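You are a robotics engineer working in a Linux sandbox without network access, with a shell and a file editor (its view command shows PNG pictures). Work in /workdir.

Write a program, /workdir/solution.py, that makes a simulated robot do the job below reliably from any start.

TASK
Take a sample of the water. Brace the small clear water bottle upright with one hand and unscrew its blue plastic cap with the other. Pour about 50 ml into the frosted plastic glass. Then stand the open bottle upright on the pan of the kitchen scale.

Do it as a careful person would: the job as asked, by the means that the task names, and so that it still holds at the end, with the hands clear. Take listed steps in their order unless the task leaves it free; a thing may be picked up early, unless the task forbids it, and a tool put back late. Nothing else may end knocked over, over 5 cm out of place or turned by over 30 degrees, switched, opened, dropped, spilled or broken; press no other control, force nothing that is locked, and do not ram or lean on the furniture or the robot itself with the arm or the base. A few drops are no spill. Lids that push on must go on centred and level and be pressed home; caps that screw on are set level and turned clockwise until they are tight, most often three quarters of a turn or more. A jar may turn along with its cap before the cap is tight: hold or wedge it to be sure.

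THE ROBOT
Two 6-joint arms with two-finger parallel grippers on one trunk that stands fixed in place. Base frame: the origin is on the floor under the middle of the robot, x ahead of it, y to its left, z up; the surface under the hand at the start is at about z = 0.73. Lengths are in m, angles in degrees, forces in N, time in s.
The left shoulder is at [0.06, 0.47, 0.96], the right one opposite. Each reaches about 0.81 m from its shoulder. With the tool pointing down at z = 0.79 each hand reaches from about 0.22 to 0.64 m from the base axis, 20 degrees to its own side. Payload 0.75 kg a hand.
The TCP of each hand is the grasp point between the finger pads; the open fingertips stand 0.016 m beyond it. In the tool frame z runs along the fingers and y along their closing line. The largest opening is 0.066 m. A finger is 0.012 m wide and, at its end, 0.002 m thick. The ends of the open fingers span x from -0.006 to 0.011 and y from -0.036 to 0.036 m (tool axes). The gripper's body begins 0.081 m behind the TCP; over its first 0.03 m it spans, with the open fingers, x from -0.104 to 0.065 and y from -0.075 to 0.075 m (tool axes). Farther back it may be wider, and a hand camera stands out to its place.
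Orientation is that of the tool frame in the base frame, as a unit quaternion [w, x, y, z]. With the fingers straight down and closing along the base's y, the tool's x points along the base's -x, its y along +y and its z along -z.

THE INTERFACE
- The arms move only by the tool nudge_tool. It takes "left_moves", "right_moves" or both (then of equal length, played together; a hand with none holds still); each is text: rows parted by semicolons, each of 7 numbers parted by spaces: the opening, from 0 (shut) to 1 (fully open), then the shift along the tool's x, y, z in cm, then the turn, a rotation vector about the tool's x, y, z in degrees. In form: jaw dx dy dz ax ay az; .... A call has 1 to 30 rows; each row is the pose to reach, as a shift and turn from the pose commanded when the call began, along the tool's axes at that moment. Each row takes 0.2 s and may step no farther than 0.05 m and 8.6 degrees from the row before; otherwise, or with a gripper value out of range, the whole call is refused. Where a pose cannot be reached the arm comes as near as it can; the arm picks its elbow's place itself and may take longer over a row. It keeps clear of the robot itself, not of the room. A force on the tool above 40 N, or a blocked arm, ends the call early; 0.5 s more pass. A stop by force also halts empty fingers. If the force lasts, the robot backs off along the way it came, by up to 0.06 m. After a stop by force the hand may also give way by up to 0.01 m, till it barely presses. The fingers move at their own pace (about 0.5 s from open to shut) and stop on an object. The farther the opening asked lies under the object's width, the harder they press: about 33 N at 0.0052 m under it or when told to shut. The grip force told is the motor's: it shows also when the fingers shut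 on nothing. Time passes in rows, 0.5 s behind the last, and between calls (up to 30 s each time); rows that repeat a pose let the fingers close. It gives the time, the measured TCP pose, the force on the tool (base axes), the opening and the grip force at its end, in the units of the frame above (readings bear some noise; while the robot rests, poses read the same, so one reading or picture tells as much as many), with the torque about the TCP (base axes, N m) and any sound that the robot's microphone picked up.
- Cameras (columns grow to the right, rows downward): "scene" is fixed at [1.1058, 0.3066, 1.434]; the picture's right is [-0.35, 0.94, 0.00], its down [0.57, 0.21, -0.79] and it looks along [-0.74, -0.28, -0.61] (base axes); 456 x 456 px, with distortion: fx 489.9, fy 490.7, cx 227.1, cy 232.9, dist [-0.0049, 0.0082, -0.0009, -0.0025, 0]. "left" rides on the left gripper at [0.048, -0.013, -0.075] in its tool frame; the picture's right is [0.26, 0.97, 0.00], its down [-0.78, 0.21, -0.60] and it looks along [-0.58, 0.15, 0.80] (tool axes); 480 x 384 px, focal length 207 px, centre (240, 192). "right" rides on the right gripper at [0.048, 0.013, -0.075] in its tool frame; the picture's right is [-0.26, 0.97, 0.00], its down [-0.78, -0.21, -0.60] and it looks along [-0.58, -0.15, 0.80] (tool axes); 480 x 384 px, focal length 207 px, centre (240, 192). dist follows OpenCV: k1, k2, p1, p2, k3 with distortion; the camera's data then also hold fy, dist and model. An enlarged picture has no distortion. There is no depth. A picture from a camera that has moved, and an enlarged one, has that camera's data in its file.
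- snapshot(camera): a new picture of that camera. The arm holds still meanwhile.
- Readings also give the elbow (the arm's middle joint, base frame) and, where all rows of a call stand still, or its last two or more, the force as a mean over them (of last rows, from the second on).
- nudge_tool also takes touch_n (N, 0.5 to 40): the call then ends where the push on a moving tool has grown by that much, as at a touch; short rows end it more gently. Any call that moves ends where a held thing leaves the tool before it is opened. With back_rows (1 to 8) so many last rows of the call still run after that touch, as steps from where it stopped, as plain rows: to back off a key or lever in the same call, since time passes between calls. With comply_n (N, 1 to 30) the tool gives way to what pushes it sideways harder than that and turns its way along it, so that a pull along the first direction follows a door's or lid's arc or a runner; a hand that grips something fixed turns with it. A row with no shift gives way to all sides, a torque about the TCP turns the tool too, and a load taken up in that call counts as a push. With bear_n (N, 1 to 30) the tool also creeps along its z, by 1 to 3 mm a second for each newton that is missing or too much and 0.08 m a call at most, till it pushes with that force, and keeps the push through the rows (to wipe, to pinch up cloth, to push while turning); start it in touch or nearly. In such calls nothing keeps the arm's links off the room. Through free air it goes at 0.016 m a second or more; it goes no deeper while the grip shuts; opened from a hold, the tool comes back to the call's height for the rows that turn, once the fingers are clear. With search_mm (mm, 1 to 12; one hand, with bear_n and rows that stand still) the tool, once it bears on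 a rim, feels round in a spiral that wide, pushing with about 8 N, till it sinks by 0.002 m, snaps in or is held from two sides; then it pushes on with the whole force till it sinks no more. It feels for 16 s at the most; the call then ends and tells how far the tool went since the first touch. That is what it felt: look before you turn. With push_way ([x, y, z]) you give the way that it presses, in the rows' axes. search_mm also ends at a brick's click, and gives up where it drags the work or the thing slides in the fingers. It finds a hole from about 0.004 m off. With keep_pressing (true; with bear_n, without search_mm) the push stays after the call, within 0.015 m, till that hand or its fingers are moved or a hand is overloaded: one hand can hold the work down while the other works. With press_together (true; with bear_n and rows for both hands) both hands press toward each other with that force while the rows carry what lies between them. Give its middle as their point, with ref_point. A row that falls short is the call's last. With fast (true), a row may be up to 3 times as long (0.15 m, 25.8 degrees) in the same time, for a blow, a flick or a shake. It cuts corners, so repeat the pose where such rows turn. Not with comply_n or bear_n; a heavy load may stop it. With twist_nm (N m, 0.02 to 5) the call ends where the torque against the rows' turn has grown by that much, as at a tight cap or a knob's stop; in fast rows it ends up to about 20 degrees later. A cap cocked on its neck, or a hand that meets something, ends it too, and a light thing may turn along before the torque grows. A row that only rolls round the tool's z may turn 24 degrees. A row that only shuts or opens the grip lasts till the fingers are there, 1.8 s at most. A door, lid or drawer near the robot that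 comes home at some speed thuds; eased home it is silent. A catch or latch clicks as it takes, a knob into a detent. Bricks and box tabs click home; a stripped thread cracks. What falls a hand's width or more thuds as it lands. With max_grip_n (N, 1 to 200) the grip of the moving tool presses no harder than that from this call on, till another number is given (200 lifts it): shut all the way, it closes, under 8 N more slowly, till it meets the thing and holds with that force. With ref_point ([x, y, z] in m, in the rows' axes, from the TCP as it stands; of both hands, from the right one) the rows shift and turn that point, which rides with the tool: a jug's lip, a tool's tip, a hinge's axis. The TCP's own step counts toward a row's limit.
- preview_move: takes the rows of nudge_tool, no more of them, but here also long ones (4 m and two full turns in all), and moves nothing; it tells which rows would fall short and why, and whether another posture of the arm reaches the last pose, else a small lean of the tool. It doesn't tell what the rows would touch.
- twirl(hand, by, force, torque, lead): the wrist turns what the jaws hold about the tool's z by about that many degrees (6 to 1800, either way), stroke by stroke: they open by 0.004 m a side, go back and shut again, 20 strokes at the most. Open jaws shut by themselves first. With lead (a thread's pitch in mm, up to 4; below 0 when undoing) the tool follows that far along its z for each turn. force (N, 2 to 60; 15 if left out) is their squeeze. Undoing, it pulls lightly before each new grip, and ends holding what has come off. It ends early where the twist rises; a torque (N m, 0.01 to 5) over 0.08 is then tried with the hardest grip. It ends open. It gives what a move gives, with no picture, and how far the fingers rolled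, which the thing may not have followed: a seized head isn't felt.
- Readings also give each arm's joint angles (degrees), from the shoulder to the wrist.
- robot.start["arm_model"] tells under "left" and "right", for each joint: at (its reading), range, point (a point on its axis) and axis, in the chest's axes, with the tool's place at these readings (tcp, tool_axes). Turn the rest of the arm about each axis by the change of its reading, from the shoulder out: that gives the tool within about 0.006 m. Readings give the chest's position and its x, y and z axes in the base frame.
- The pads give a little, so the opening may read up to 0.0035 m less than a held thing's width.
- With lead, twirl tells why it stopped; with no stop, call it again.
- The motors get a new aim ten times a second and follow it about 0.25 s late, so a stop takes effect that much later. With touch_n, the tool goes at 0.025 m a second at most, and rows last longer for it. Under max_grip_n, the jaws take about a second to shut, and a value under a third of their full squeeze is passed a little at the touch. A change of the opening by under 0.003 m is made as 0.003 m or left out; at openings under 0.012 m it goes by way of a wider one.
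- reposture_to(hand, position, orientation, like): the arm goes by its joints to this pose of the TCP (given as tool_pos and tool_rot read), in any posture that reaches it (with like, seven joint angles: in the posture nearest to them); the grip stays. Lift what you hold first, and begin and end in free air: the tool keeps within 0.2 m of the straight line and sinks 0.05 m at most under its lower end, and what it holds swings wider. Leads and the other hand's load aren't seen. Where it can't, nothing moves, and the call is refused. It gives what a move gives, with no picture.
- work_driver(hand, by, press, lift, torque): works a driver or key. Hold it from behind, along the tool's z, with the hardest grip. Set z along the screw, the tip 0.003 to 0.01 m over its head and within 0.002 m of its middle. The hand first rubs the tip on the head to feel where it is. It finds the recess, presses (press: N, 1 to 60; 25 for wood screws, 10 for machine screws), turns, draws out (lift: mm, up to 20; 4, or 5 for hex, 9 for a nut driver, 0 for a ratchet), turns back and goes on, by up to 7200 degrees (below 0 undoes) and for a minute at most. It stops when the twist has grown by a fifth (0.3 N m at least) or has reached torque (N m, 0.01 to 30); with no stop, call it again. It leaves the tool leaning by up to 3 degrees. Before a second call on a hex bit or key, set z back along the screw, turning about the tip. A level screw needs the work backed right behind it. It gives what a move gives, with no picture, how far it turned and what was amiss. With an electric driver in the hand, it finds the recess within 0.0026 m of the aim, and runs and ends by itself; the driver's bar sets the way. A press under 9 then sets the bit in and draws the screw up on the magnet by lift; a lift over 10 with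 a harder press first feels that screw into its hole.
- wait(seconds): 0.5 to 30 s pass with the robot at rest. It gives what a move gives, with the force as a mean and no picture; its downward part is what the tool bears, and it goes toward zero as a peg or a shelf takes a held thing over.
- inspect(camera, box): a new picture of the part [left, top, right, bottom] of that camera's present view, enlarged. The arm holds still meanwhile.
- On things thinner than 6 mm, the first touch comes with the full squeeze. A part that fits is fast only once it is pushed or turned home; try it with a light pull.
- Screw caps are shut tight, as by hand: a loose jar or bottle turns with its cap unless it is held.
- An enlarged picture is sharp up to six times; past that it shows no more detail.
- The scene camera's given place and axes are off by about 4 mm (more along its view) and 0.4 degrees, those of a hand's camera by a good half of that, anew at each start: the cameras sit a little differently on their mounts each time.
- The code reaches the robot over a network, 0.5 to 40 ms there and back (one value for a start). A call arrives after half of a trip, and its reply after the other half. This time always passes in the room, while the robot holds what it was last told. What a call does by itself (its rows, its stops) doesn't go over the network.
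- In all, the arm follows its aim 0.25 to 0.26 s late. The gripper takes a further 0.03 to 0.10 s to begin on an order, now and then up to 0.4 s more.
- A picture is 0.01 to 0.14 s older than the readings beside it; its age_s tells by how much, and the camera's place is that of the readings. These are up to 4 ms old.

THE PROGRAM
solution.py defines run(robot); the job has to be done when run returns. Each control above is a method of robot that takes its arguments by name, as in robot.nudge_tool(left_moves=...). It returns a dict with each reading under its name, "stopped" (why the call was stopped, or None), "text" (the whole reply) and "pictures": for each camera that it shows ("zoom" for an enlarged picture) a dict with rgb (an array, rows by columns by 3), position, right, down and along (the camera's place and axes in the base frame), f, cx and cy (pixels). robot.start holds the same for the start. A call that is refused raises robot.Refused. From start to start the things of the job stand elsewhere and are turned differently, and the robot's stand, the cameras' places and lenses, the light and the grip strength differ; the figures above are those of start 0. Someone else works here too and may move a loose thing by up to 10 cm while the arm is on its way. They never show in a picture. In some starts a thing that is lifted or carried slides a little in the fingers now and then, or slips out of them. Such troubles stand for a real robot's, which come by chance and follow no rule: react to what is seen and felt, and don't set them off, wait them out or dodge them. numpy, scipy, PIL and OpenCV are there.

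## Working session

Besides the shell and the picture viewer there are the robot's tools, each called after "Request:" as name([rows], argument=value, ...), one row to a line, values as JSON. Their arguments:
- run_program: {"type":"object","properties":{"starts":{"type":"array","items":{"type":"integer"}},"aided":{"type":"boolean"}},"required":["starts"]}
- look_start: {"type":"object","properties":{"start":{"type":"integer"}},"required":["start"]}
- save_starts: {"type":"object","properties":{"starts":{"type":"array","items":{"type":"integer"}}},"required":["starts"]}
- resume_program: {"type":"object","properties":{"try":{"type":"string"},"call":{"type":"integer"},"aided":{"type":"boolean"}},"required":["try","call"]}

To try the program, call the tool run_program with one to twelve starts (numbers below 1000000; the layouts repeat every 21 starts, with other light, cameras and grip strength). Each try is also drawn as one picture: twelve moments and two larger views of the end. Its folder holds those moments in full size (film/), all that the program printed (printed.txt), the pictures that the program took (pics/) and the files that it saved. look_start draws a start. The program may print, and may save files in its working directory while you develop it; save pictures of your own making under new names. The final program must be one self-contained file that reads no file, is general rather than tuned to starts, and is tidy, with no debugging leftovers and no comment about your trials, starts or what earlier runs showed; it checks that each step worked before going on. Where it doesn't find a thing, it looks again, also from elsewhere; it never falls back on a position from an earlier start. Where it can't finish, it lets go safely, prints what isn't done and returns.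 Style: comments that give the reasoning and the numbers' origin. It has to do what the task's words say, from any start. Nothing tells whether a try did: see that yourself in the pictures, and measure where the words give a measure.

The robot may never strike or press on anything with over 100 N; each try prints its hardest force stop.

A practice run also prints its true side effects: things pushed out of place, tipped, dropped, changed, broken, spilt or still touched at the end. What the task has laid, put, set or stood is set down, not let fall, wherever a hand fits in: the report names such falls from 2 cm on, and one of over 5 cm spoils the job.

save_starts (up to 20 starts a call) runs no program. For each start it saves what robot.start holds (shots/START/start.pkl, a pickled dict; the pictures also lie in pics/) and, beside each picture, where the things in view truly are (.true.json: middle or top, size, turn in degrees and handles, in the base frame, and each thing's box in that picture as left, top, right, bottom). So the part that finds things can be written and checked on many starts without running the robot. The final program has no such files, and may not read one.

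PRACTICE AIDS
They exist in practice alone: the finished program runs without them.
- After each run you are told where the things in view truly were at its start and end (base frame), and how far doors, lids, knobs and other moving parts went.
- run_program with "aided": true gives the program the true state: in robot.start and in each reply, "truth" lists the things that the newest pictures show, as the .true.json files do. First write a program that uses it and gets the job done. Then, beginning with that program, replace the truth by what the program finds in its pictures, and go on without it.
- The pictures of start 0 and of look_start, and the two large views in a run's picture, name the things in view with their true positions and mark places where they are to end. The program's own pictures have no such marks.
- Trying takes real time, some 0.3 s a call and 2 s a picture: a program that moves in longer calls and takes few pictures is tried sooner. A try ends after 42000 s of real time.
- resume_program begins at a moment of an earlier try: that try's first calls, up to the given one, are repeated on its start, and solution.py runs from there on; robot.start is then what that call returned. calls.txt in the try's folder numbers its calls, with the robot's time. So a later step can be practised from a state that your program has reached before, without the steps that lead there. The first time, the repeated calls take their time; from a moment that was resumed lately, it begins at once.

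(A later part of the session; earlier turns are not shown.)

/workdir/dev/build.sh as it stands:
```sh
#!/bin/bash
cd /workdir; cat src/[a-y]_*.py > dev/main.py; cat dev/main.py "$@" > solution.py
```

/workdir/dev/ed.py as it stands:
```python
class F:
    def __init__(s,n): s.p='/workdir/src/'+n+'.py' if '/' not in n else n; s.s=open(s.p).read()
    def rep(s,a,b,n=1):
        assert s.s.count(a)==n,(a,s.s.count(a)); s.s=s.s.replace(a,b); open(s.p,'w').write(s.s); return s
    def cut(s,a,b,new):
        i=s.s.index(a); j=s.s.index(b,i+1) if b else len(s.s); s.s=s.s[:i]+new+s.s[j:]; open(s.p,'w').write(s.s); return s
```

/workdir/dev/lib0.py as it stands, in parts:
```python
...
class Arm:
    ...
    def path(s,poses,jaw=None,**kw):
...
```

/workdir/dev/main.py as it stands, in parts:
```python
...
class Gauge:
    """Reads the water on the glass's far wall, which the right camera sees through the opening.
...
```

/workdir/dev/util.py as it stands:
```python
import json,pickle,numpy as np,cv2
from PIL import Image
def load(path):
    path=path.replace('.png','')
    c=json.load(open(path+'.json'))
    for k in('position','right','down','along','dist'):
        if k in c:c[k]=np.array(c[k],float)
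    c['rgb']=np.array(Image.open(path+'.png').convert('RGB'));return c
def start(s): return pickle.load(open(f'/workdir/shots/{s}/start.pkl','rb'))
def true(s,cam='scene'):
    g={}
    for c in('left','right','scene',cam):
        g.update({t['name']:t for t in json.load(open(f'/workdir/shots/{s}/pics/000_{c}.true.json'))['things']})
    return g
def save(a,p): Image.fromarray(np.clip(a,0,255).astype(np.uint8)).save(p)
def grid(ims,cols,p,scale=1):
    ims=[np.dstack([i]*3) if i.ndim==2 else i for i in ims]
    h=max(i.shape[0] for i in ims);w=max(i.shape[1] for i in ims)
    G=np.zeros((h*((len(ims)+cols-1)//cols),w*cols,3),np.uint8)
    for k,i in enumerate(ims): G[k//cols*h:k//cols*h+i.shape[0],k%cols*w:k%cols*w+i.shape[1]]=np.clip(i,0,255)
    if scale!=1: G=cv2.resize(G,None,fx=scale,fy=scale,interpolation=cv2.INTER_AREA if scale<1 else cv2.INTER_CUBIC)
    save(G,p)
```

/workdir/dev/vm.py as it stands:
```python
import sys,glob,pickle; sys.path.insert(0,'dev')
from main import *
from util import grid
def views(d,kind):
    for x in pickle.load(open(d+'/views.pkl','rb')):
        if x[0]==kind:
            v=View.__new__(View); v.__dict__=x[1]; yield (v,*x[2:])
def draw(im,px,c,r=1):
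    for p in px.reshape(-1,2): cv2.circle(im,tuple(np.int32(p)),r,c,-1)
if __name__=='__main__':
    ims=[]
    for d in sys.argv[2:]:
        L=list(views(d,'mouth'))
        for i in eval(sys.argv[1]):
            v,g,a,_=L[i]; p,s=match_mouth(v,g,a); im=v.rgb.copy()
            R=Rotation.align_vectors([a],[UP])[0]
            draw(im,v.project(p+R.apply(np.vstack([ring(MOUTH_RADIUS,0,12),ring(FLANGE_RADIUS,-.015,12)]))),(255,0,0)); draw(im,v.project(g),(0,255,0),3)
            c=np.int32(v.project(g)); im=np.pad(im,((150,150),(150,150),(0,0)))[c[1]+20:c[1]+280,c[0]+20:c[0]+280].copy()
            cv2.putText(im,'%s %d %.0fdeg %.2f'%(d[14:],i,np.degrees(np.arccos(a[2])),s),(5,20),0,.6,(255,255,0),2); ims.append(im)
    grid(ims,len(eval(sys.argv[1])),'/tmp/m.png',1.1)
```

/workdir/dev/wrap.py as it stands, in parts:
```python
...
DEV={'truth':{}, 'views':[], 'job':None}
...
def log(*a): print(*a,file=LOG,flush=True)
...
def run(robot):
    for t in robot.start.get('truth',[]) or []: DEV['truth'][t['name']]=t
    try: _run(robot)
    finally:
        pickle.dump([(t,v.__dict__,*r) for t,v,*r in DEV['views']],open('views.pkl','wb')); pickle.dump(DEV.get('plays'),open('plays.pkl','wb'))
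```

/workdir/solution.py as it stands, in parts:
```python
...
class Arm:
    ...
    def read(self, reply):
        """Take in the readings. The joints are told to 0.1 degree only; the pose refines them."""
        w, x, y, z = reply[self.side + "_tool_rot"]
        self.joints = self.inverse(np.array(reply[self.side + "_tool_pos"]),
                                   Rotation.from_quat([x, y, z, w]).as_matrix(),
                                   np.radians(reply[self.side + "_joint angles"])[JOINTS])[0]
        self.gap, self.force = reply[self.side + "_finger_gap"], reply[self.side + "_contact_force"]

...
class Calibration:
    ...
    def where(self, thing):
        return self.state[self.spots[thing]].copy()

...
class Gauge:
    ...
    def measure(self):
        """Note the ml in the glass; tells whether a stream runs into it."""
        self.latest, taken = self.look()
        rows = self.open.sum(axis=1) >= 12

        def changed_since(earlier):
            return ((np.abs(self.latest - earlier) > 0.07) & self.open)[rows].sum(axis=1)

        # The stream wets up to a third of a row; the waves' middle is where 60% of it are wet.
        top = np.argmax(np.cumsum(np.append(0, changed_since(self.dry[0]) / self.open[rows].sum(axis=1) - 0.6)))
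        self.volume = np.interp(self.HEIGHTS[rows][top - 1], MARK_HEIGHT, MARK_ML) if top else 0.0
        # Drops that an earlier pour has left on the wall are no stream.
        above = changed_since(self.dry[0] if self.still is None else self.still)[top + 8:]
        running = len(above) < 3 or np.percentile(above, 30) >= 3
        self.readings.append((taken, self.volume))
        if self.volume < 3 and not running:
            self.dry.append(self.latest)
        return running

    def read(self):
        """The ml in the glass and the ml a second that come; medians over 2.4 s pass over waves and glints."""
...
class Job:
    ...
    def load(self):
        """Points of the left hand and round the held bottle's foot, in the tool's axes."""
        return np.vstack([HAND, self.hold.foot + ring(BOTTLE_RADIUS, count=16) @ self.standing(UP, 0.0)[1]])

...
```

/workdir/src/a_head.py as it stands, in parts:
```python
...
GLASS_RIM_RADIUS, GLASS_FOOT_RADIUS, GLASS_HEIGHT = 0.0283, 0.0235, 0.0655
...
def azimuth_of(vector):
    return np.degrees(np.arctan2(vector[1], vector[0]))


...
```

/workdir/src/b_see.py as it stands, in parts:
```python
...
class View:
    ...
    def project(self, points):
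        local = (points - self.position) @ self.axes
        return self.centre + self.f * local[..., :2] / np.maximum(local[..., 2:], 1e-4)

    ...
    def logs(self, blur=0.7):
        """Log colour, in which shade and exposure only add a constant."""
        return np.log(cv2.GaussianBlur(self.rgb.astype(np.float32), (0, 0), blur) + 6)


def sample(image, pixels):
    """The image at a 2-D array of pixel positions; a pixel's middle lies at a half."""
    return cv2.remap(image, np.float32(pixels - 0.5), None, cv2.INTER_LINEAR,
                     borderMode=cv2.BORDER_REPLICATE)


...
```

Request:
run_program(starts=[40,49], aided=true)

```text
start 40: the program ran to its end; ended at 304 s after 582 calls; force stops 0; side effects: none; picture: runs/032_start40/film.png
truly, at the start (base frame, m): still water bottle middle [0.546, -0.194, 0.826], turned 61.0 degrees; frosted plastic glass middle [0.452, -0.067, 0.763], turned 159.0 degrees; kitchen scale pan top [0.61, 0.068, 0.748], turned 0.0 degrees; bottle cap middle [0.546, -0.194, 0.918], turned 61.0 degrees; plastic spoon middle [0.267, -0.496, 0.785], turned -149.0 degrees
truly, at the end (base frame, m): still water bottle middle [0.615, 0.064, 0.844], turned 122.0 degrees; frosted plastic glass middle [0.452, -0.067, 0.763], turned 159.0 degrees; kitchen scale pan top [0.61, 0.068, 0.748], turned 0.0 degrees; plastic spoon middle [0.267, -0.496, 0.785], turned -149.0 degrees; large plastic mug middle [0.251, -0.489, 0.773], turned 120.0 degrees; kitchen scale middle [0.61, 0.05, 0.739], turned 0.0 degrees; wooden cube middle [0.555, 0.295, 0.75], turned -78.0 degrees; wooden cube middle [0.68, 0.212, 0.75], turned -82.0 degrees; bottle cap middle [0.427, -0.319, 0.738], turned -146.0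 degrees; wooden cube middle [0.585, 0.355, 0.75], turned -63.0 degrees; steel nail middle [0.308, -0.713, 0.835], turned -97.0 degrees; kitchen scale tare button middle [0.665, -0.036, 0.749], slid to -0.0 (shut 0.0, open 0.002); wooden cube middle [0.485, 0.41, 0.75], turned -49.0 degrees; steel nail middle [0.303, -0.757, 0.835], turned -97.0 degrees; funnel middle [0.85, 0.1, 0.792], turned -70.0 degrees
truly, parts that move: kitchen scale tare button slides from 0 (shut) to 2 (open) mm: -0 at the start, -0 to -0 on the way, -0 at the end; measuring tape hook slides from 0 (shut) to 45 (open) mm: -0 at the start, -0 to -0 on the way, -0 at the end
poured 0 ml
done

start 49: the program ran to its end; ended at 320 s after 493 calls; force stops 0; side effects: none; picture: runs/032_start49/film.png
truly, at the start (base frame, m): still water bottle middle [0.453, -0.029, 0.826], turned -159.0 degrees; frosted plastic glass middle [0.357, 0.0, 0.763], turned 53.0 degrees; kitchen scale pan top [0.61, 0.068, 0.748], turned 0.0 degrees; bottle cap middle [0.453, -0.029, 0.918], turned -159.0 degrees; wooden cube middle [0.555, 0.295, 0.75], turned -78.0 degrees; kitchen scale middle [0.61, 0.05, 0.739], turned 0.0 degrees; plastic spoon middle [0.267, -0.496, 0.785], turned -149.0 degrees
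truly, at the end (base frame, m): still water bottle middle [0.613, 0.067, 0.844], turned -116.0 degrees; frosted plastic glass middle [0.357, 0.0, 0.763], turned 53.0 degrees; kitchen scale pan top [0.61, 0.068, 0.748], turned 0.0 degrees; plastic spoon middle [0.267, -0.496, 0.785], turned -149.0 degrees; large plastic mug middle [0.251, -0.489, 0.773], turned 120.0 degrees; kitchen scale middle [0.61, 0.05, 0.739], turned 0.0 degrees; wooden cube middle [0.555, 0.295, 0.75], turned -78.0 degrees; bottle cap middle [0.388, -0.317, 0.738], turned -24.0 degrees; wooden cube middle [0.68, 0.212, 0.75], turned -82.0 degrees; wooden cube middle [0.585, 0.355, 0.75], turned -63.0 degrees; kitchen scale tare button middle [0.665, -0.036, 0.749], slid to -0.0 (shut 0.0, open 0.002); wooden cube middle [0.485, 0.41, 0.75], turned -49.0 degrees; wooden cube middle [0.69, 0.402, 0.75], turned -112.0 degrees; funnel middle [0.85, 0.1, 0.792], turned -70.0 degrees
truly, parts that move: kitchen scale tare button slides from 0 (shut) to 2 (open) mm: -0 at the start, -0 to -0 on the way, -0 at the end; measuring tape hook slides from 0 (shut) to 45 (open) mm: -0 at the start, -0 to -0 on the way, -0 at the end
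poured 11 ml
done
```

```bash
cd /workdir; ls -la runs/032_start40/*.pkl runs/032_start49/*.pkl; cat > dev/t36.py <<'E'
import sys; sys.path.insert(0,'dev')
from vm import *
def wall_of(v,rim,spread=56):
    eye=v.position-rim
    H=Gauge.HEIGHTS[:,None]; angles=np.radians(azimuth_of(-eye)+np.arange(-spread,spread+1,2))
    radius=np.interp(H,(0,GLASS_HEIGHT),(GLASS_FOOT_RADIUS,GLASS_RIM_RADIUS))-0.0007
    wall=np.stack(np.broadcast_arrays(radius*np.cos(angles),radius*np.sin(angles),H-GLASS_HEIGHT),axis=-1)
    at=wall+(eye-wall)*wall[...,2:]/(wall[...,2:]-eye[2])
    return wall,np.linalg.norm(at,axis=-1)<GLASS_RIM_RADIUS-0.002
if __name__=='__main__':
  ims=[]; idx=eval(sys.argv[1])
  for d in sys.argv[2:]:
    L=list(views(d,'gauge')); print(d,len(L))
    wall,op=wall_of(L[0][0],L[0][1])
    U=[sample(v.logs(1.0),v.project(rim+wall)) for v,rim,*_ in L]
    for i in idx:
        i=min(i,len(L)-1) if i>=0 else len(L)+i
        v,rim,m,a,t=L[i]; im=cv2.resize(v.rgb,(300,300))
        cv2.putText(im,'%s %d %.0fdeg'%(d[14:],i,np.degrees(np.arccos(a[2]))),(5,20),0,.6,(255,255,0),2)
        dl=U[i]-U[0]; br=dl[...,2]-dl[...,0]
        def vis(x,s):
            o=np.dstack([np.clip(-x/s,0,1),np.zeros_like(x),np.clip(x/s,0,1)])*255+40*op[...,None]
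            return cv2.resize(np.uint8(np.clip(o,0,255))[::-1,::-1],(150,200),interpolation=cv2.INTER_NEAREST)
        ims.append(np.vstack([im,np.hstack([vis(br,.25),vis(dl[...,1],.5)])]))
  grid(ims,len(idx),'/tmp/m.png',1.0)
E
python dev/t36.py '[0,4,7,9,11,14]' runs/032_start40 runs/032_start49; grep -E "GAUGE|REST" runs/032_start40/log.txt | head -30
```

```text
-rw-r--r-- 1 agent agent     73825 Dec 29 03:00 runs/032_start40/plays.pkl
-rw-r--r-- 1 agent agent 210969759 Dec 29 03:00 runs/032_start40/views.pkl
-rw-r--r-- 1 agent agent     75021 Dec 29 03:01 runs/032_start49/plays.pkl
-rw-r--r-- 1 agent agent 160027183 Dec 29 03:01 runs/032_start49/views.pkl
runs/032_start40 228
runs/032_start49 152
GAUGE #147 t=192.38 tilt 40.1 V 0.0 run 0 fit 0.0 flow 0.0
GAUGE #151 t=193.40 tilt 42.1 V 0.0 run 0 fit 0.0 flow 0.0
GAUGE #155 t=194.61 tilt 43.5 V 0.0 run 0 fit 0.0 flow 0.0
GAUGE #159 t=195.75 tilt 46.0 V 0.0 run 0 fit 0.0 flow 0.0
GAUGE #163 t=197.11 tilt 48.0 V 0.0 run 0 fit 0.0 flow 0.0
GAUGE #167 t=198.09 tilt 50.2 V 7.8 run 0 fit 8.3 flow 8.0
GAUGE #168 t=198.24 tilt 50.2 V 7.8 run 0 fit 8.9 flow 7.5
GAUGE #169 t=198.40 tilt 50.2 V 8.6 run 0 fit 9.3 flow 6.9
GAUGE #170 t=198.57 tilt 50.2 V 7.8 run 0 fit 10.0 flow 6.6
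GAUGE #171 t=198.72 tilt 50.2 V 7.8 run 0 fit 10.4 flow 5.2
GAUGE #172 t=198.88 tilt 50.2 V 8.6 run 0 fit 9.0 flow 3.0
GAUGE #173 t=199.03 tilt 50.2 V 8.6 run 0 fit 8.7 flow 1.2
GAUGE #175 t=199.56 tilt 51.8 V 22.9 run 0 fit 9.3 flow 1.2
GAUGE #176 t=199.71 tilt 51.8 V 23.7 run 0 fit 18.6 flow 10.5
GAUGE #177 t=199.86 tilt 51.8 V 24.6 run 0 fit 25.3 flow 11.1
GAUGE #178 t=200.02 tilt 51.8 V 24.6 run 0 fit 27.0 flow 11.1
GAUGE #179 t=200.17 tilt 51.8 V 25.4 run 0 fit 28.6 flow 10.8
GAUGE #180 t=200.33 tilt 51.8 V 24.6 run 0 fit 28.4 flow 10.3
GAUGE #181 t=200.49 tilt 51.8 V 25.4 run 0 fit 29.3 flow 10.4
GAUGE #182 t=200.65 tilt 51.8 V 25.4 run 0 fit 28.4 flow 10.2
GAUGE #183 t=200.80 tilt 51.8 V 25.4 run 0 fit 28.8 flow 9.4
GAUGE #184 t=200.95 tilt 51.8 V 24.6 run 0 fit 28.1 flow 7.6
GAUGE #185 t=201.11 tilt 51.8 V 24.6 run 0 fit 26.2 flow 2.1
GAUGE #187 t=201.85 tilt 53.0 V 28.8 run 0 fit 27.0 flow 1.4
GAUGE #188 t=202.00 tilt 53.0 V 28.8 run 0 fit 27.6 flow 1.7
GAUGE #189 t=202.15 tilt 53.0 V 28.0 run 0 fit 28.0 flow 1.7
GAUGE #190 t=202.30 tilt 53.0 V 28.0 run 0 fit 28.3 flow 1.7
GAUGE #191 t=202.46 tilt 53.0 V 28.8 run 0 fit 28.9 flow 1.8
GAUGE #192 t=202.61 tilt 53.0 V 28.8 run 0 fit 28.9 flow 1.9
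GAUGE #193 t=202.77 tilt 53.0 V 28.8 run 0 fit 29.2 flow 1.9
```

View /tmp/m.png

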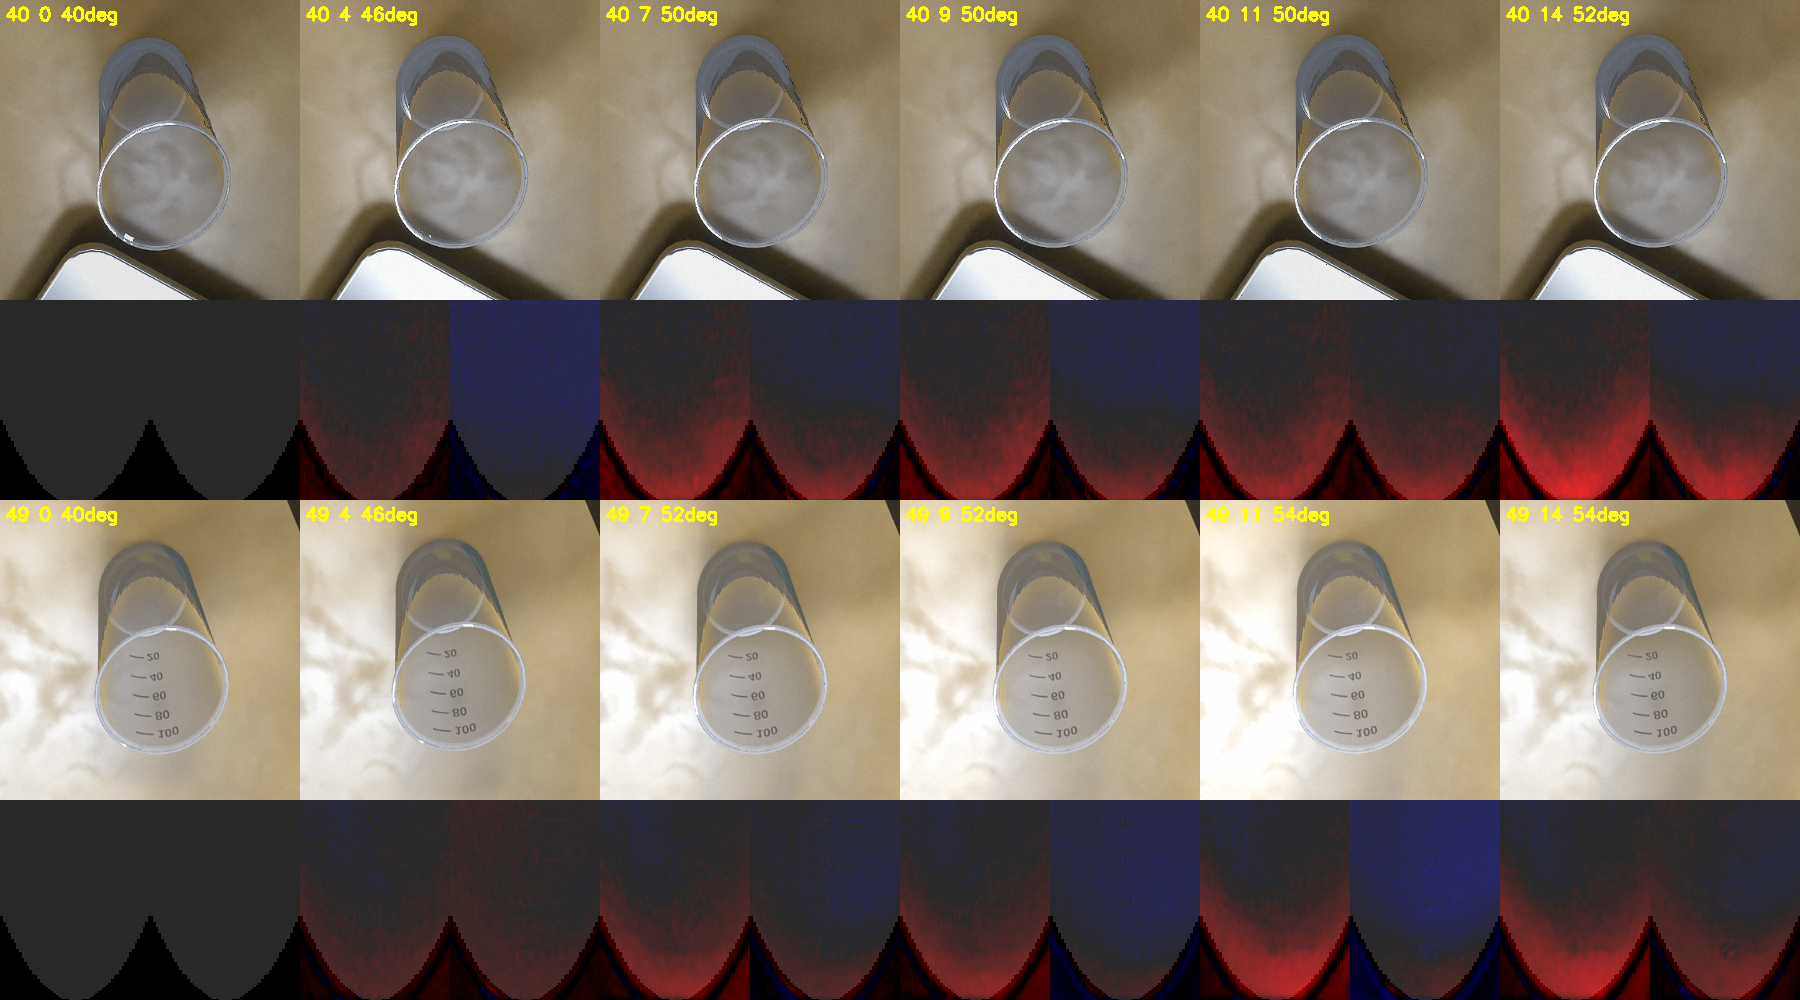

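```bash
cd /workdir; ls -la runs/*/views.pkl | awk '{print $5/1e6, $9}'
```

```text
5e-06 runs/013_start0/views.pkl
5e-06 runs/013_start8/views.pkl
5e-06 runs/015_start0/views.pkl
5e-06 runs/015_start8/views.pkl
3.87717 runs/016_start0/views.pkl
4.98495 runs/016_start8/views.pkl
4.98495 runs/017_start0/views.pkl
2.21549 runs/017_start1/views.pkl
5e-06 runs/017_start7/views.pkl
4.98495 runs/017_start8/views.pkl
12.1823 runs/020_start1/views.pkl
8.30617 runs/020_start12/views.pkl
3.8764 runs/020_start26/views.pkl
11.0749 runs/020_start7/views.pkl
12.1823 runs/021_start0/views.pkl
12.736 runs/021_start1/views.pkl
3.8764 runs/021_start26/views.pkl
13.2905 runs/021_start7/views.pkl
12.1823 runs/022_start1/views.pkl
14.951 runs/022_start2/views.pkl
11.6285 runs/022_start26/views.pkl
11.6285 runs/022_start7/views.pkl
12.1823 runs/023_start2/views.pkl
12.1823 runs/023_start3/views.pkl
8.30623 runs/029_start8/views.pkl
8.86019 runs/031_start43/views.pkl
210.97 runs/032_start40/views.pkl
160.027 runs/032_start49/views.pkl
```

```bash
cd /workdir; ls runs/030_start2 runs/030_start2/pics 2>/dev/null | head -20; ls runs/031_start33/ ; ls runs/031_start33/pics | wc -l; for d in runs/03[01]_*; do echo $d $(ls $d/pics 2>/dev/null| wc -l); done
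```

```text
runs/030_start2:
calls.txt
film.png
log.txt
plays.pkl
printed.txt
rest.png
solution.py
calls.txt
film.png
log.txt
plays.pkl
printed.txt
rest.png
solution.py
0
runs/030_start14 0
runs/030_start16 0
runs/030_start17 0
runs/030_start18 0
runs/030_start2 0
runs/030_start8 0
runs/031_start33 0
runs/031_start36 0
runs/031_start40 0
runs/031_start41 0
runs/031_start42 0
runs/031_start43 0
runs/031_start45 0
runs/031_start49 0
runs/031_start53 0ls: cannot access 'runs/031_start33/pics': No such file or directory
```

```bash
cd /workdir; python - <<'E'
import sys; sys.path.insert(0,'dev')
from ed import F
f=F('f_water')
f.cut("        # The stream wets up to a third","        self.volume = np.interp","""        change = np.where(self.open, self.latest - self.dry[0], np.nan)[rows]
        steps = [np.nanmedian(np.mean(change[max(0, row - 6):row], axis=0) - np.mean(change[row:row + 6], axis=0))
                 for row in range(2, len(change) - 2)]
        top = 2 + np.argmax(steps) if max(steps) > 0.06 else 0
""")
f=F('/workdir/dev/wrap.py')
f.rep("pickle.dump([(t,v.__dict__,*r) for t,v,*r in DEV['views']],open('views.pkl','wb'));","""V=[(t,v.__dict__,*r) for t,v,*r in DEV['views']]
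        for k in range(0,len(V),45): pickle.dump(V[k:k+45],open('views%02d.pkl'%(k//45),'wb'))
       """)
f=F('/workdir/dev/vm.py')
f.rep("for x in pickle.load(open(d+'/views.pkl','rb')):","for x in (x for n in sorted(glob.glob(d+'/views*.pkl')) for x in pickle.load(open(n,'rb'))):")
E
tail -5 dev/wrap.py; dev/build.sh dev/wrap.py; python -c "import ast;ast.parse(open('solution.py').read())"
```

```text
    try: _run(robot)
    finally:
        V=[(t,v.__dict__,*r) for t,v,*r in DEV['views']]
        for k in range(0,len(V),45): pickle.dump(V[k:k+45],open('views%02d.pkl'%(k//45),'wb'))
        pickle.dump(DEV.get('plays'),open('plays.pkl','wb'))
```

Request:
run_program(starts=[40,49,33,53,2,14], aided=true)

```text
start 40: the program ran to its end; ended at 248 s after 322 calls; force stops 0; side effects: none; picture: runs/033_start40/film.png
truly, at the start (base frame, m): still water bottle middle [0.546, -0.194, 0.826], turned 61.0 degrees; frosted plastic glass middle [0.452, -0.067, 0.763], turned 159.0 degrees; kitchen scale pan top [0.61, 0.068, 0.748], turned 0.0 degrees; bottle cap middle [0.546, -0.194, 0.918], turned 61.0 degrees; plastic spoon middle [0.267, -0.496, 0.785], turned -149.0 degrees
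truly, at the end (base frame, m): still water bottle middle [0.615, 0.064, 0.844], turned 121.0 degrees; frosted plastic glass middle [0.452, -0.067, 0.763], turned 160.0 degrees; kitchen scale pan top [0.61, 0.068, 0.748], turned 0.0 degrees; plastic spoon middle [0.267, -0.496, 0.785], turned -149.0 degrees; large plastic mug middle [0.251, -0.489, 0.773], turned 120.0 degrees; kitchen scale middle [0.61, 0.05, 0.739], turned 0.0 degrees; wooden cube middle [0.555, 0.295, 0.75], turned -78.0 degrees; wooden cube middle [0.68, 0.212, 0.75], turned -82.0 degrees; bottle cap middle [0.42, -0.319, 0.738], turned -145.0 degrees; wooden cube middle [0.585, 0.355, 0.75], turned -63.0 degrees; steel nail middle [0.308, -0.713, 0.835], turned -97.0 degrees; kitchen scale tare button middle [0.665, -0.036, 0.749], slid to -0.0 (shut 0.0, open 0.002); wooden cube middle [0.485, 0.41, 0.75], turned -49.0 degrees; steel nail middle [0.303, -0.757, 0.835], turned -97.0 degrees; funnel middle [0.85, 0.1, 0.792], turned -70.0 degrees
truly, parts that move: kitchen scale tare button slides from 0 (shut) to 2 (open) mm: -0 at the start, -0 to -0 on the way, -0 at the end; measuring tape hook slides from 0 (shut) to 45 (open) mm: -0 at the start, -0 to -0 on the way, -0 at the end
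poured 51 ml
done

start 49: the program ran to its end; ended at 262 s after 304 calls; force stops 0; side effects: none; picture: runs/033_start49/film.png
truly, at the start (base frame, m): still water bottle middle [0.453, -0.029, 0.826], turned -159.0 degrees; frosted plastic glass middle [0.357, 0.0, 0.763], turned 53.0 degrees; kitchen scale pan top [0.61, 0.068, 0.748], turned 0.0 degrees; bottle cap middle [0.453, -0.029, 0.918], turned -159.0 degrees; wooden cube middle [0.555, 0.295, 0.75], turned -78.0 degrees; kitchen scale middle [0.61, 0.05, 0.739], turned 0.0 degrees; plastic spoon middle [0.267, -0.496, 0.785], turned -149.0 degrees
truly, at the end (base frame, m): still water bottle middle [0.61, 0.067, 0.844], turned -117.0 degrees; frosted plastic glass middle [0.357, 0.0, 0.763], turned 54.0 degrees; kitchen scale pan top [0.61, 0.068, 0.748], turned 0.0 degrees; plastic spoon middle [0.267, -0.496, 0.785], turned -149.0 degrees; large plastic mug middle [0.251, -0.489, 0.773], turned 120.0 degrees; kitchen scale middle [0.61, 0.05, 0.739], turned 0.0 degrees; wooden cube middle [0.555, 0.295, 0.75], turned -78.0 degrees; wooden cube middle [0.68, 0.212, 0.75], turned -82.0 degrees; wooden cube middle [0.585, 0.355, 0.75], turned -63.0 degrees; kitchen scale tare button middle [0.665, -0.036, 0.749], slid to -0.0 (shut 0.0, open 0.002); bottle cap middle [0.486, -0.235, 0.738], turned -21.0 degrees; wooden cube middle [0.485, 0.41, 0.75], turned -49.0 degrees; wooden cube middle [0.69, 0.402, 0.75], turned -112.0 degrees; funnel middle [0.85, 0.1, 0.792], turned -70.0 degrees
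truly, parts that move: kitchen scale tare button slides from 0 (shut) to 2 (open) mm: -0 at the start, -0 to -0 on the way, -0 at the end; measuring tape hook slides from 0 (shut) to 45 (open) mm: -0 at the start, -0 to -0 on the way, -0 at the end
poured 50 ml
done

start 33: the program ran to its end; ended at 244 s after 305 calls; force stops 0; side effects: none; picture: runs/033_start33/film.png
truly, at the start (base frame, m): still water bottle middle [0.397, -0.067, 0.826], turned 95.0 degrees; frosted plastic glass middle [0.362, 0.029, 0.763], turned -117.0 degrees; kitchen scale pan top [0.61, 0.068, 0.748], turned 0.0 degrees; bottle cap middle [0.397, -0.067, 0.918], turned 95.0 degrees
truly, at the end (base frame, m): still water bottle middle [0.603, 0.068, 0.844], turned 154.0 degrees; frosted plastic glass middle [0.362, 0.029, 0.763], turned -117.0 degrees; kitchen scale pan top [0.61, 0.068, 0.748], turned 0.0 degrees; plastic spoon middle [0.267, -0.496, 0.785], turned -149.0 degrees; large plastic mug middle [0.251, -0.489, 0.773], turned 120.0 degrees; kitchen scale middle [0.61, 0.05, 0.739], turned 0.0 degrees; wooden cube middle [0.555, 0.295, 0.75], turned -78.0 degrees; wooden cube middle [0.68, 0.212, 0.75], turned -82.0 degrees; wooden cube middle [0.585, 0.355, 0.75], turned -63.0 degrees; kitchen scale tare button middle [0.665, -0.036, 0.749], slid to -0.0 (shut 0.0, open 0.002); steel nail middle [0.308, -0.713, 0.835], turned -97.0 degrees; wooden cube middle [0.485, 0.41, 0.75], turned -49.0 degrees; bottle cap middle [0.467, -0.212, 0.738], turned -122.0 degrees; wooden cube middle [0.69, 0.402, 0.75], turned -112.0 degrees; funnel middle [0.85, 0.1, 0.792], turned -70.0 degrees
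truly, parts that move: kitchen scale tare button slides from 0 (shut) to 2 (open) mm: -0 at the start, -0 to -0 on the way, -0 at the end; measuring tape hook slides from 0 (shut) to 45 (open) mm: -0 at the start, -0 to -0 on the way, -0 at the end
poured 50 ml
done

start 53: the program ran to its end; ended at 244 s after 269 calls; force stops 0; side effects: none; picture: runs/033_start53/film.png
truly, at the start (base frame, m): still water bottle middle [0.342, -0.067, 0.826], turned 147.0 degrees; frosted plastic glass middle [0.441, 0.177, 0.763], turned -149.0 degrees; kitchen scale pan top [0.61, 0.068, 0.748], turned 0.0 degrees; bottle cap middle [0.342, -0.067, 0.918], turned 147.0 degrees
truly, at the end (base frame, m): still water bottle middle [0.612, 0.064, 0.844], turned -132.0 degrees; frosted plastic glass middle [0.441, 0.177, 0.763], turned -149.0 degrees; kitchen scale pan top [0.61, 0.068, 0.748], turned 0.0 degrees; steel nail middle [0.303, -0.757, 0.835], turned -97.0 degrees; steel nail middle [0.308, -0.713, 0.835], turned -97.0 degrees; steel nail middle [0.291, -0.85, 0.835], turned -97.0 degrees; steel nail middle [0.285, -0.897, 0.835], turned -97.0 degrees; polystyrene foam block middle [0.3, -0.802, 0.776], turned -97.0 degrees; kitchen scale middle [0.61, 0.05, 0.739], turned 0.0 degrees; kitchen scale tare button middle [0.665, -0.036, 0.749], slid to -0.0 (shut 0.0, open 0.002); wooden cube middle [0.555, 0.295, 0.75], turned -78.0 degrees; wooden cube middle [0.68, 0.212, 0.75], turned -82.0 degrees; wooden cube middle [0.585, 0.355, 0.75], turned -63.0 degrees; measuring tape hook middle [0.461, -0.719, 0.747], slid to -0.0 (shut 0.0, open 0.045); tape lock slider middle [0.469, -0.747, 0.747], slid to 0.0 (shut 0.0, open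 0.007); wooden cube middle [0.485, 0.41, 0.75], turned -49.0 degrees
truly, parts that move: measuring tape hook slides from 0 (shut) to 45 (open) mm: -0 at the start, -0 to -0 on the way, -0 at the end; tape lock slider slides from 0 (shut) to 7 (open) mm: 0 at the start, 0 to 0 on the way, 0 at the end; kitchen scale tare button slides from 0 (shut) to 2 (open) mm: -0 at the start, -0 to -0 on the way, -0 at the end
poured 52 ml
done

start 2: the program ran to its end; ended at 243 s after 303 calls; force stops 0; side effects: none; picture: runs/033_start2/film.png
truly, at the start (base frame, m): still water bottle middle [0.403, 0.024, 0.826], turned 120.0 degrees; frosted plastic glass middle [0.393, 0.204, 0.763], turned 175.0 degrees; kitchen scale pan top [0.61, 0.118, 0.748], turned 0.0 degrees; bottle cap middle [0.403, 0.024, 0.918], turned 120.0 degrees; wooden cube middle [0.555, 0.345, 0.75], turned -78.0 degrees
truly, at the end (base frame, m): still water bottle middle [0.608, 0.118, 0.844], turned 147.0 degrees; frosted plastic glass middle [0.393, 0.204, 0.763], turned 175.0 degrees; kitchen scale pan top [0.61, 0.118, 0.748], turned 0.0 degrees; plastic spoon middle [0.267, -0.446, 0.785], turned -149.0 degrees; large plastic mug middle [0.251, -0.44, 0.773], turned 120.0 degrees; kitchen scale middle [0.61, 0.1, 0.739], turned 0.0 degrees; steel nail middle [0.307, -0.664, 0.835], turned -97.0 degrees; steel nail middle [0.303, -0.708, 0.835], turned -97.0 degrees; bottle cap middle [0.471, -0.271, 0.738], turned -107.0 degrees; kitchen scale tare button middle [0.665, 0.014, 0.749], slid to -0.0 (shut 0.0, open 0.002); measuring tape hook middle [0.46, -0.669, 0.747], slid to -0.0 (shut 0.0, open 0.045); funnel middle [0.85, 0.15, 0.792],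 turned -70.0 degrees; tape measure middle [0.501, -0.679, 0.747], turned -143.0 degrees; polystyrene foam block middle [0.299, -0.752, 0.776], turned -97.0 degrees; steel nail middle [0.29, -0.8, 0.835], turned -97.0 degrees
truly, parts that move: measuring tape hook slides from 0 (shut) to 45 (open) mm: -0 at the start, -0 to -0 on the way, -0 at the end; kitchen scale tare button slides from 0 (shut) to 2 (open) mm: -0 at the start, -0 to -0 on the way, -0 at the end
poured 52 ml
done

start 14: the program ran to its end; ended at 246 s after 307 calls; force stops 0; side effects: none; picture: runs/033_start14/film.png
truly, at the start (base frame, m): still water bottle middle [0.431, -0.112, 0.826], turned -145.0 degrees; frosted plastic glass middle [0.36, 0.031, 0.763], turned 27.0 degrees; kitchen scale pan top [0.61, 0.068, 0.748], turned 0.0 degrees; bottle cap middle [0.431, -0.112, 0.918], turned -145.0 degrees; kitchen scale middle [0.61, 0.05, 0.739], turned 0.0 degrees; wooden cube middle [0.555, 0.295, 0.75], turned -78.0 degrees; wooden cube middle [0.485, 0.41, 0.75], turned -49.0 degrees; wooden cube middle [0.585, 0.355, 0.75], turned -63.0 degrees; kitchen scale tare button middle [0.665, -0.036, 0.749], slid to -0.0 (shut 0.0, open 0.002)
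truly, at the end (base frame, m): still water bottle middle [0.61, 0.067, 0.844], turned -81.0 degrees; frosted plastic glass middle [0.36, 0.031, 0.763], turned 27.0 degrees; kitchen scale pan top [0.61, 0.068, 0.748], turned 0.0 degrees; plastic spoon middle [0.267, -0.496, 0.785], turned -149.0 degrees; large plastic mug middle [0.251, -0.489, 0.773], turned 120.0 degrees; kitchen scale middle [0.61, 0.05, 0.739], turned 0.0 degrees; wooden cube middle [0.555, 0.295, 0.75], turned -78.0 degrees; wooden cube middle [0.68, 0.212, 0.75], turned -82.0 degrees; bottle cap middle [0.388, -0.251, 0.738], turned 4.0 degrees; wooden cube middle [0.585, 0.355, 0.75], turned -63.0 degrees; kitchen scale tare button middle [0.665, -0.036, 0.749], slid to -0.0 (shut 0.0, open 0.002); wooden cube middle [0.485, 0.41, 0.75], turned -49.0 degrees; funnel middle [0.85, 0.1, 0.792], turned -70.0 degrees
truly, parts that move: kitchen scale tare button slides from 0 (shut) to 2 (open) mm: -0 at the start, -0 to -0 on the way, -0 at the end; measuring tape hook slides from 0 (shut) to 45 (open) mm: -0 at the start, -0 to -0 on the way, -0 at the end
poured 55 ml
done
```

```bash
cd /workdir; cat > dev/t37.py <<'E'
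import sys; sys.path.insert(0,'dev')
from t36 import *
ims=[]
for d in sys.argv[1:]:
    L=list(views(d,'gauge'))
    G=[l for l in open(d+'/log.txt') if l.startswith('GAUGE')]
    t0=next(float(l.split()[2][2:]) for l in G if float(l.split()[6])>2 )
    k0=int(np.argmin([abs(x[-1]-t0) for x in L]))
    wall,op=wall_of(L[0][0],L[0][1])
    U=[sample(v.logs(1.0),v.project(rim+wall)) for v,rim,*_ in L]
    n=len(L)
    for i in [k0-1,k0,k0+(n-k0)//4,k0+(n-k0)//2,n-4,n-1]:
        v,rim,m,a,t=L[i]; im=cv2.resize(v.rgb,(300,300))
        cv2.putText(im,'%s %d %.0fdeg'%(d[14:],i,np.degrees(np.arccos(a[2]))),(5,20),0,.6,(255,255,0),2)
        dl=U[i]-U[k0-4]; br=dl[...,2]-dl[...,0]
        def vis(x,s):
            o=np.dstack([np.clip(-x/s,0,1),np.zeros_like(x),np.clip(x/s,0,1)])*255+40*op[...,None]
            return cv2.resize(np.uint8(np.clip(o,0,255))[::-1,::-1],(150,160),interpolation=cv2.INTER_NEAREST)
        ims.append(np.vstack([im,np.hstack([vis(br,.25),vis(dl[...,1],.5)])]))
grid(ims,6,'/tmp/m.png',1.0)
E
python dev/t37.py runs/033_start{40,49,33}; cp /tmp/m.png /tmp/m1.png;  python dev/t37.py runs/033_start{53,2,14}
```

```text
(no output)
```

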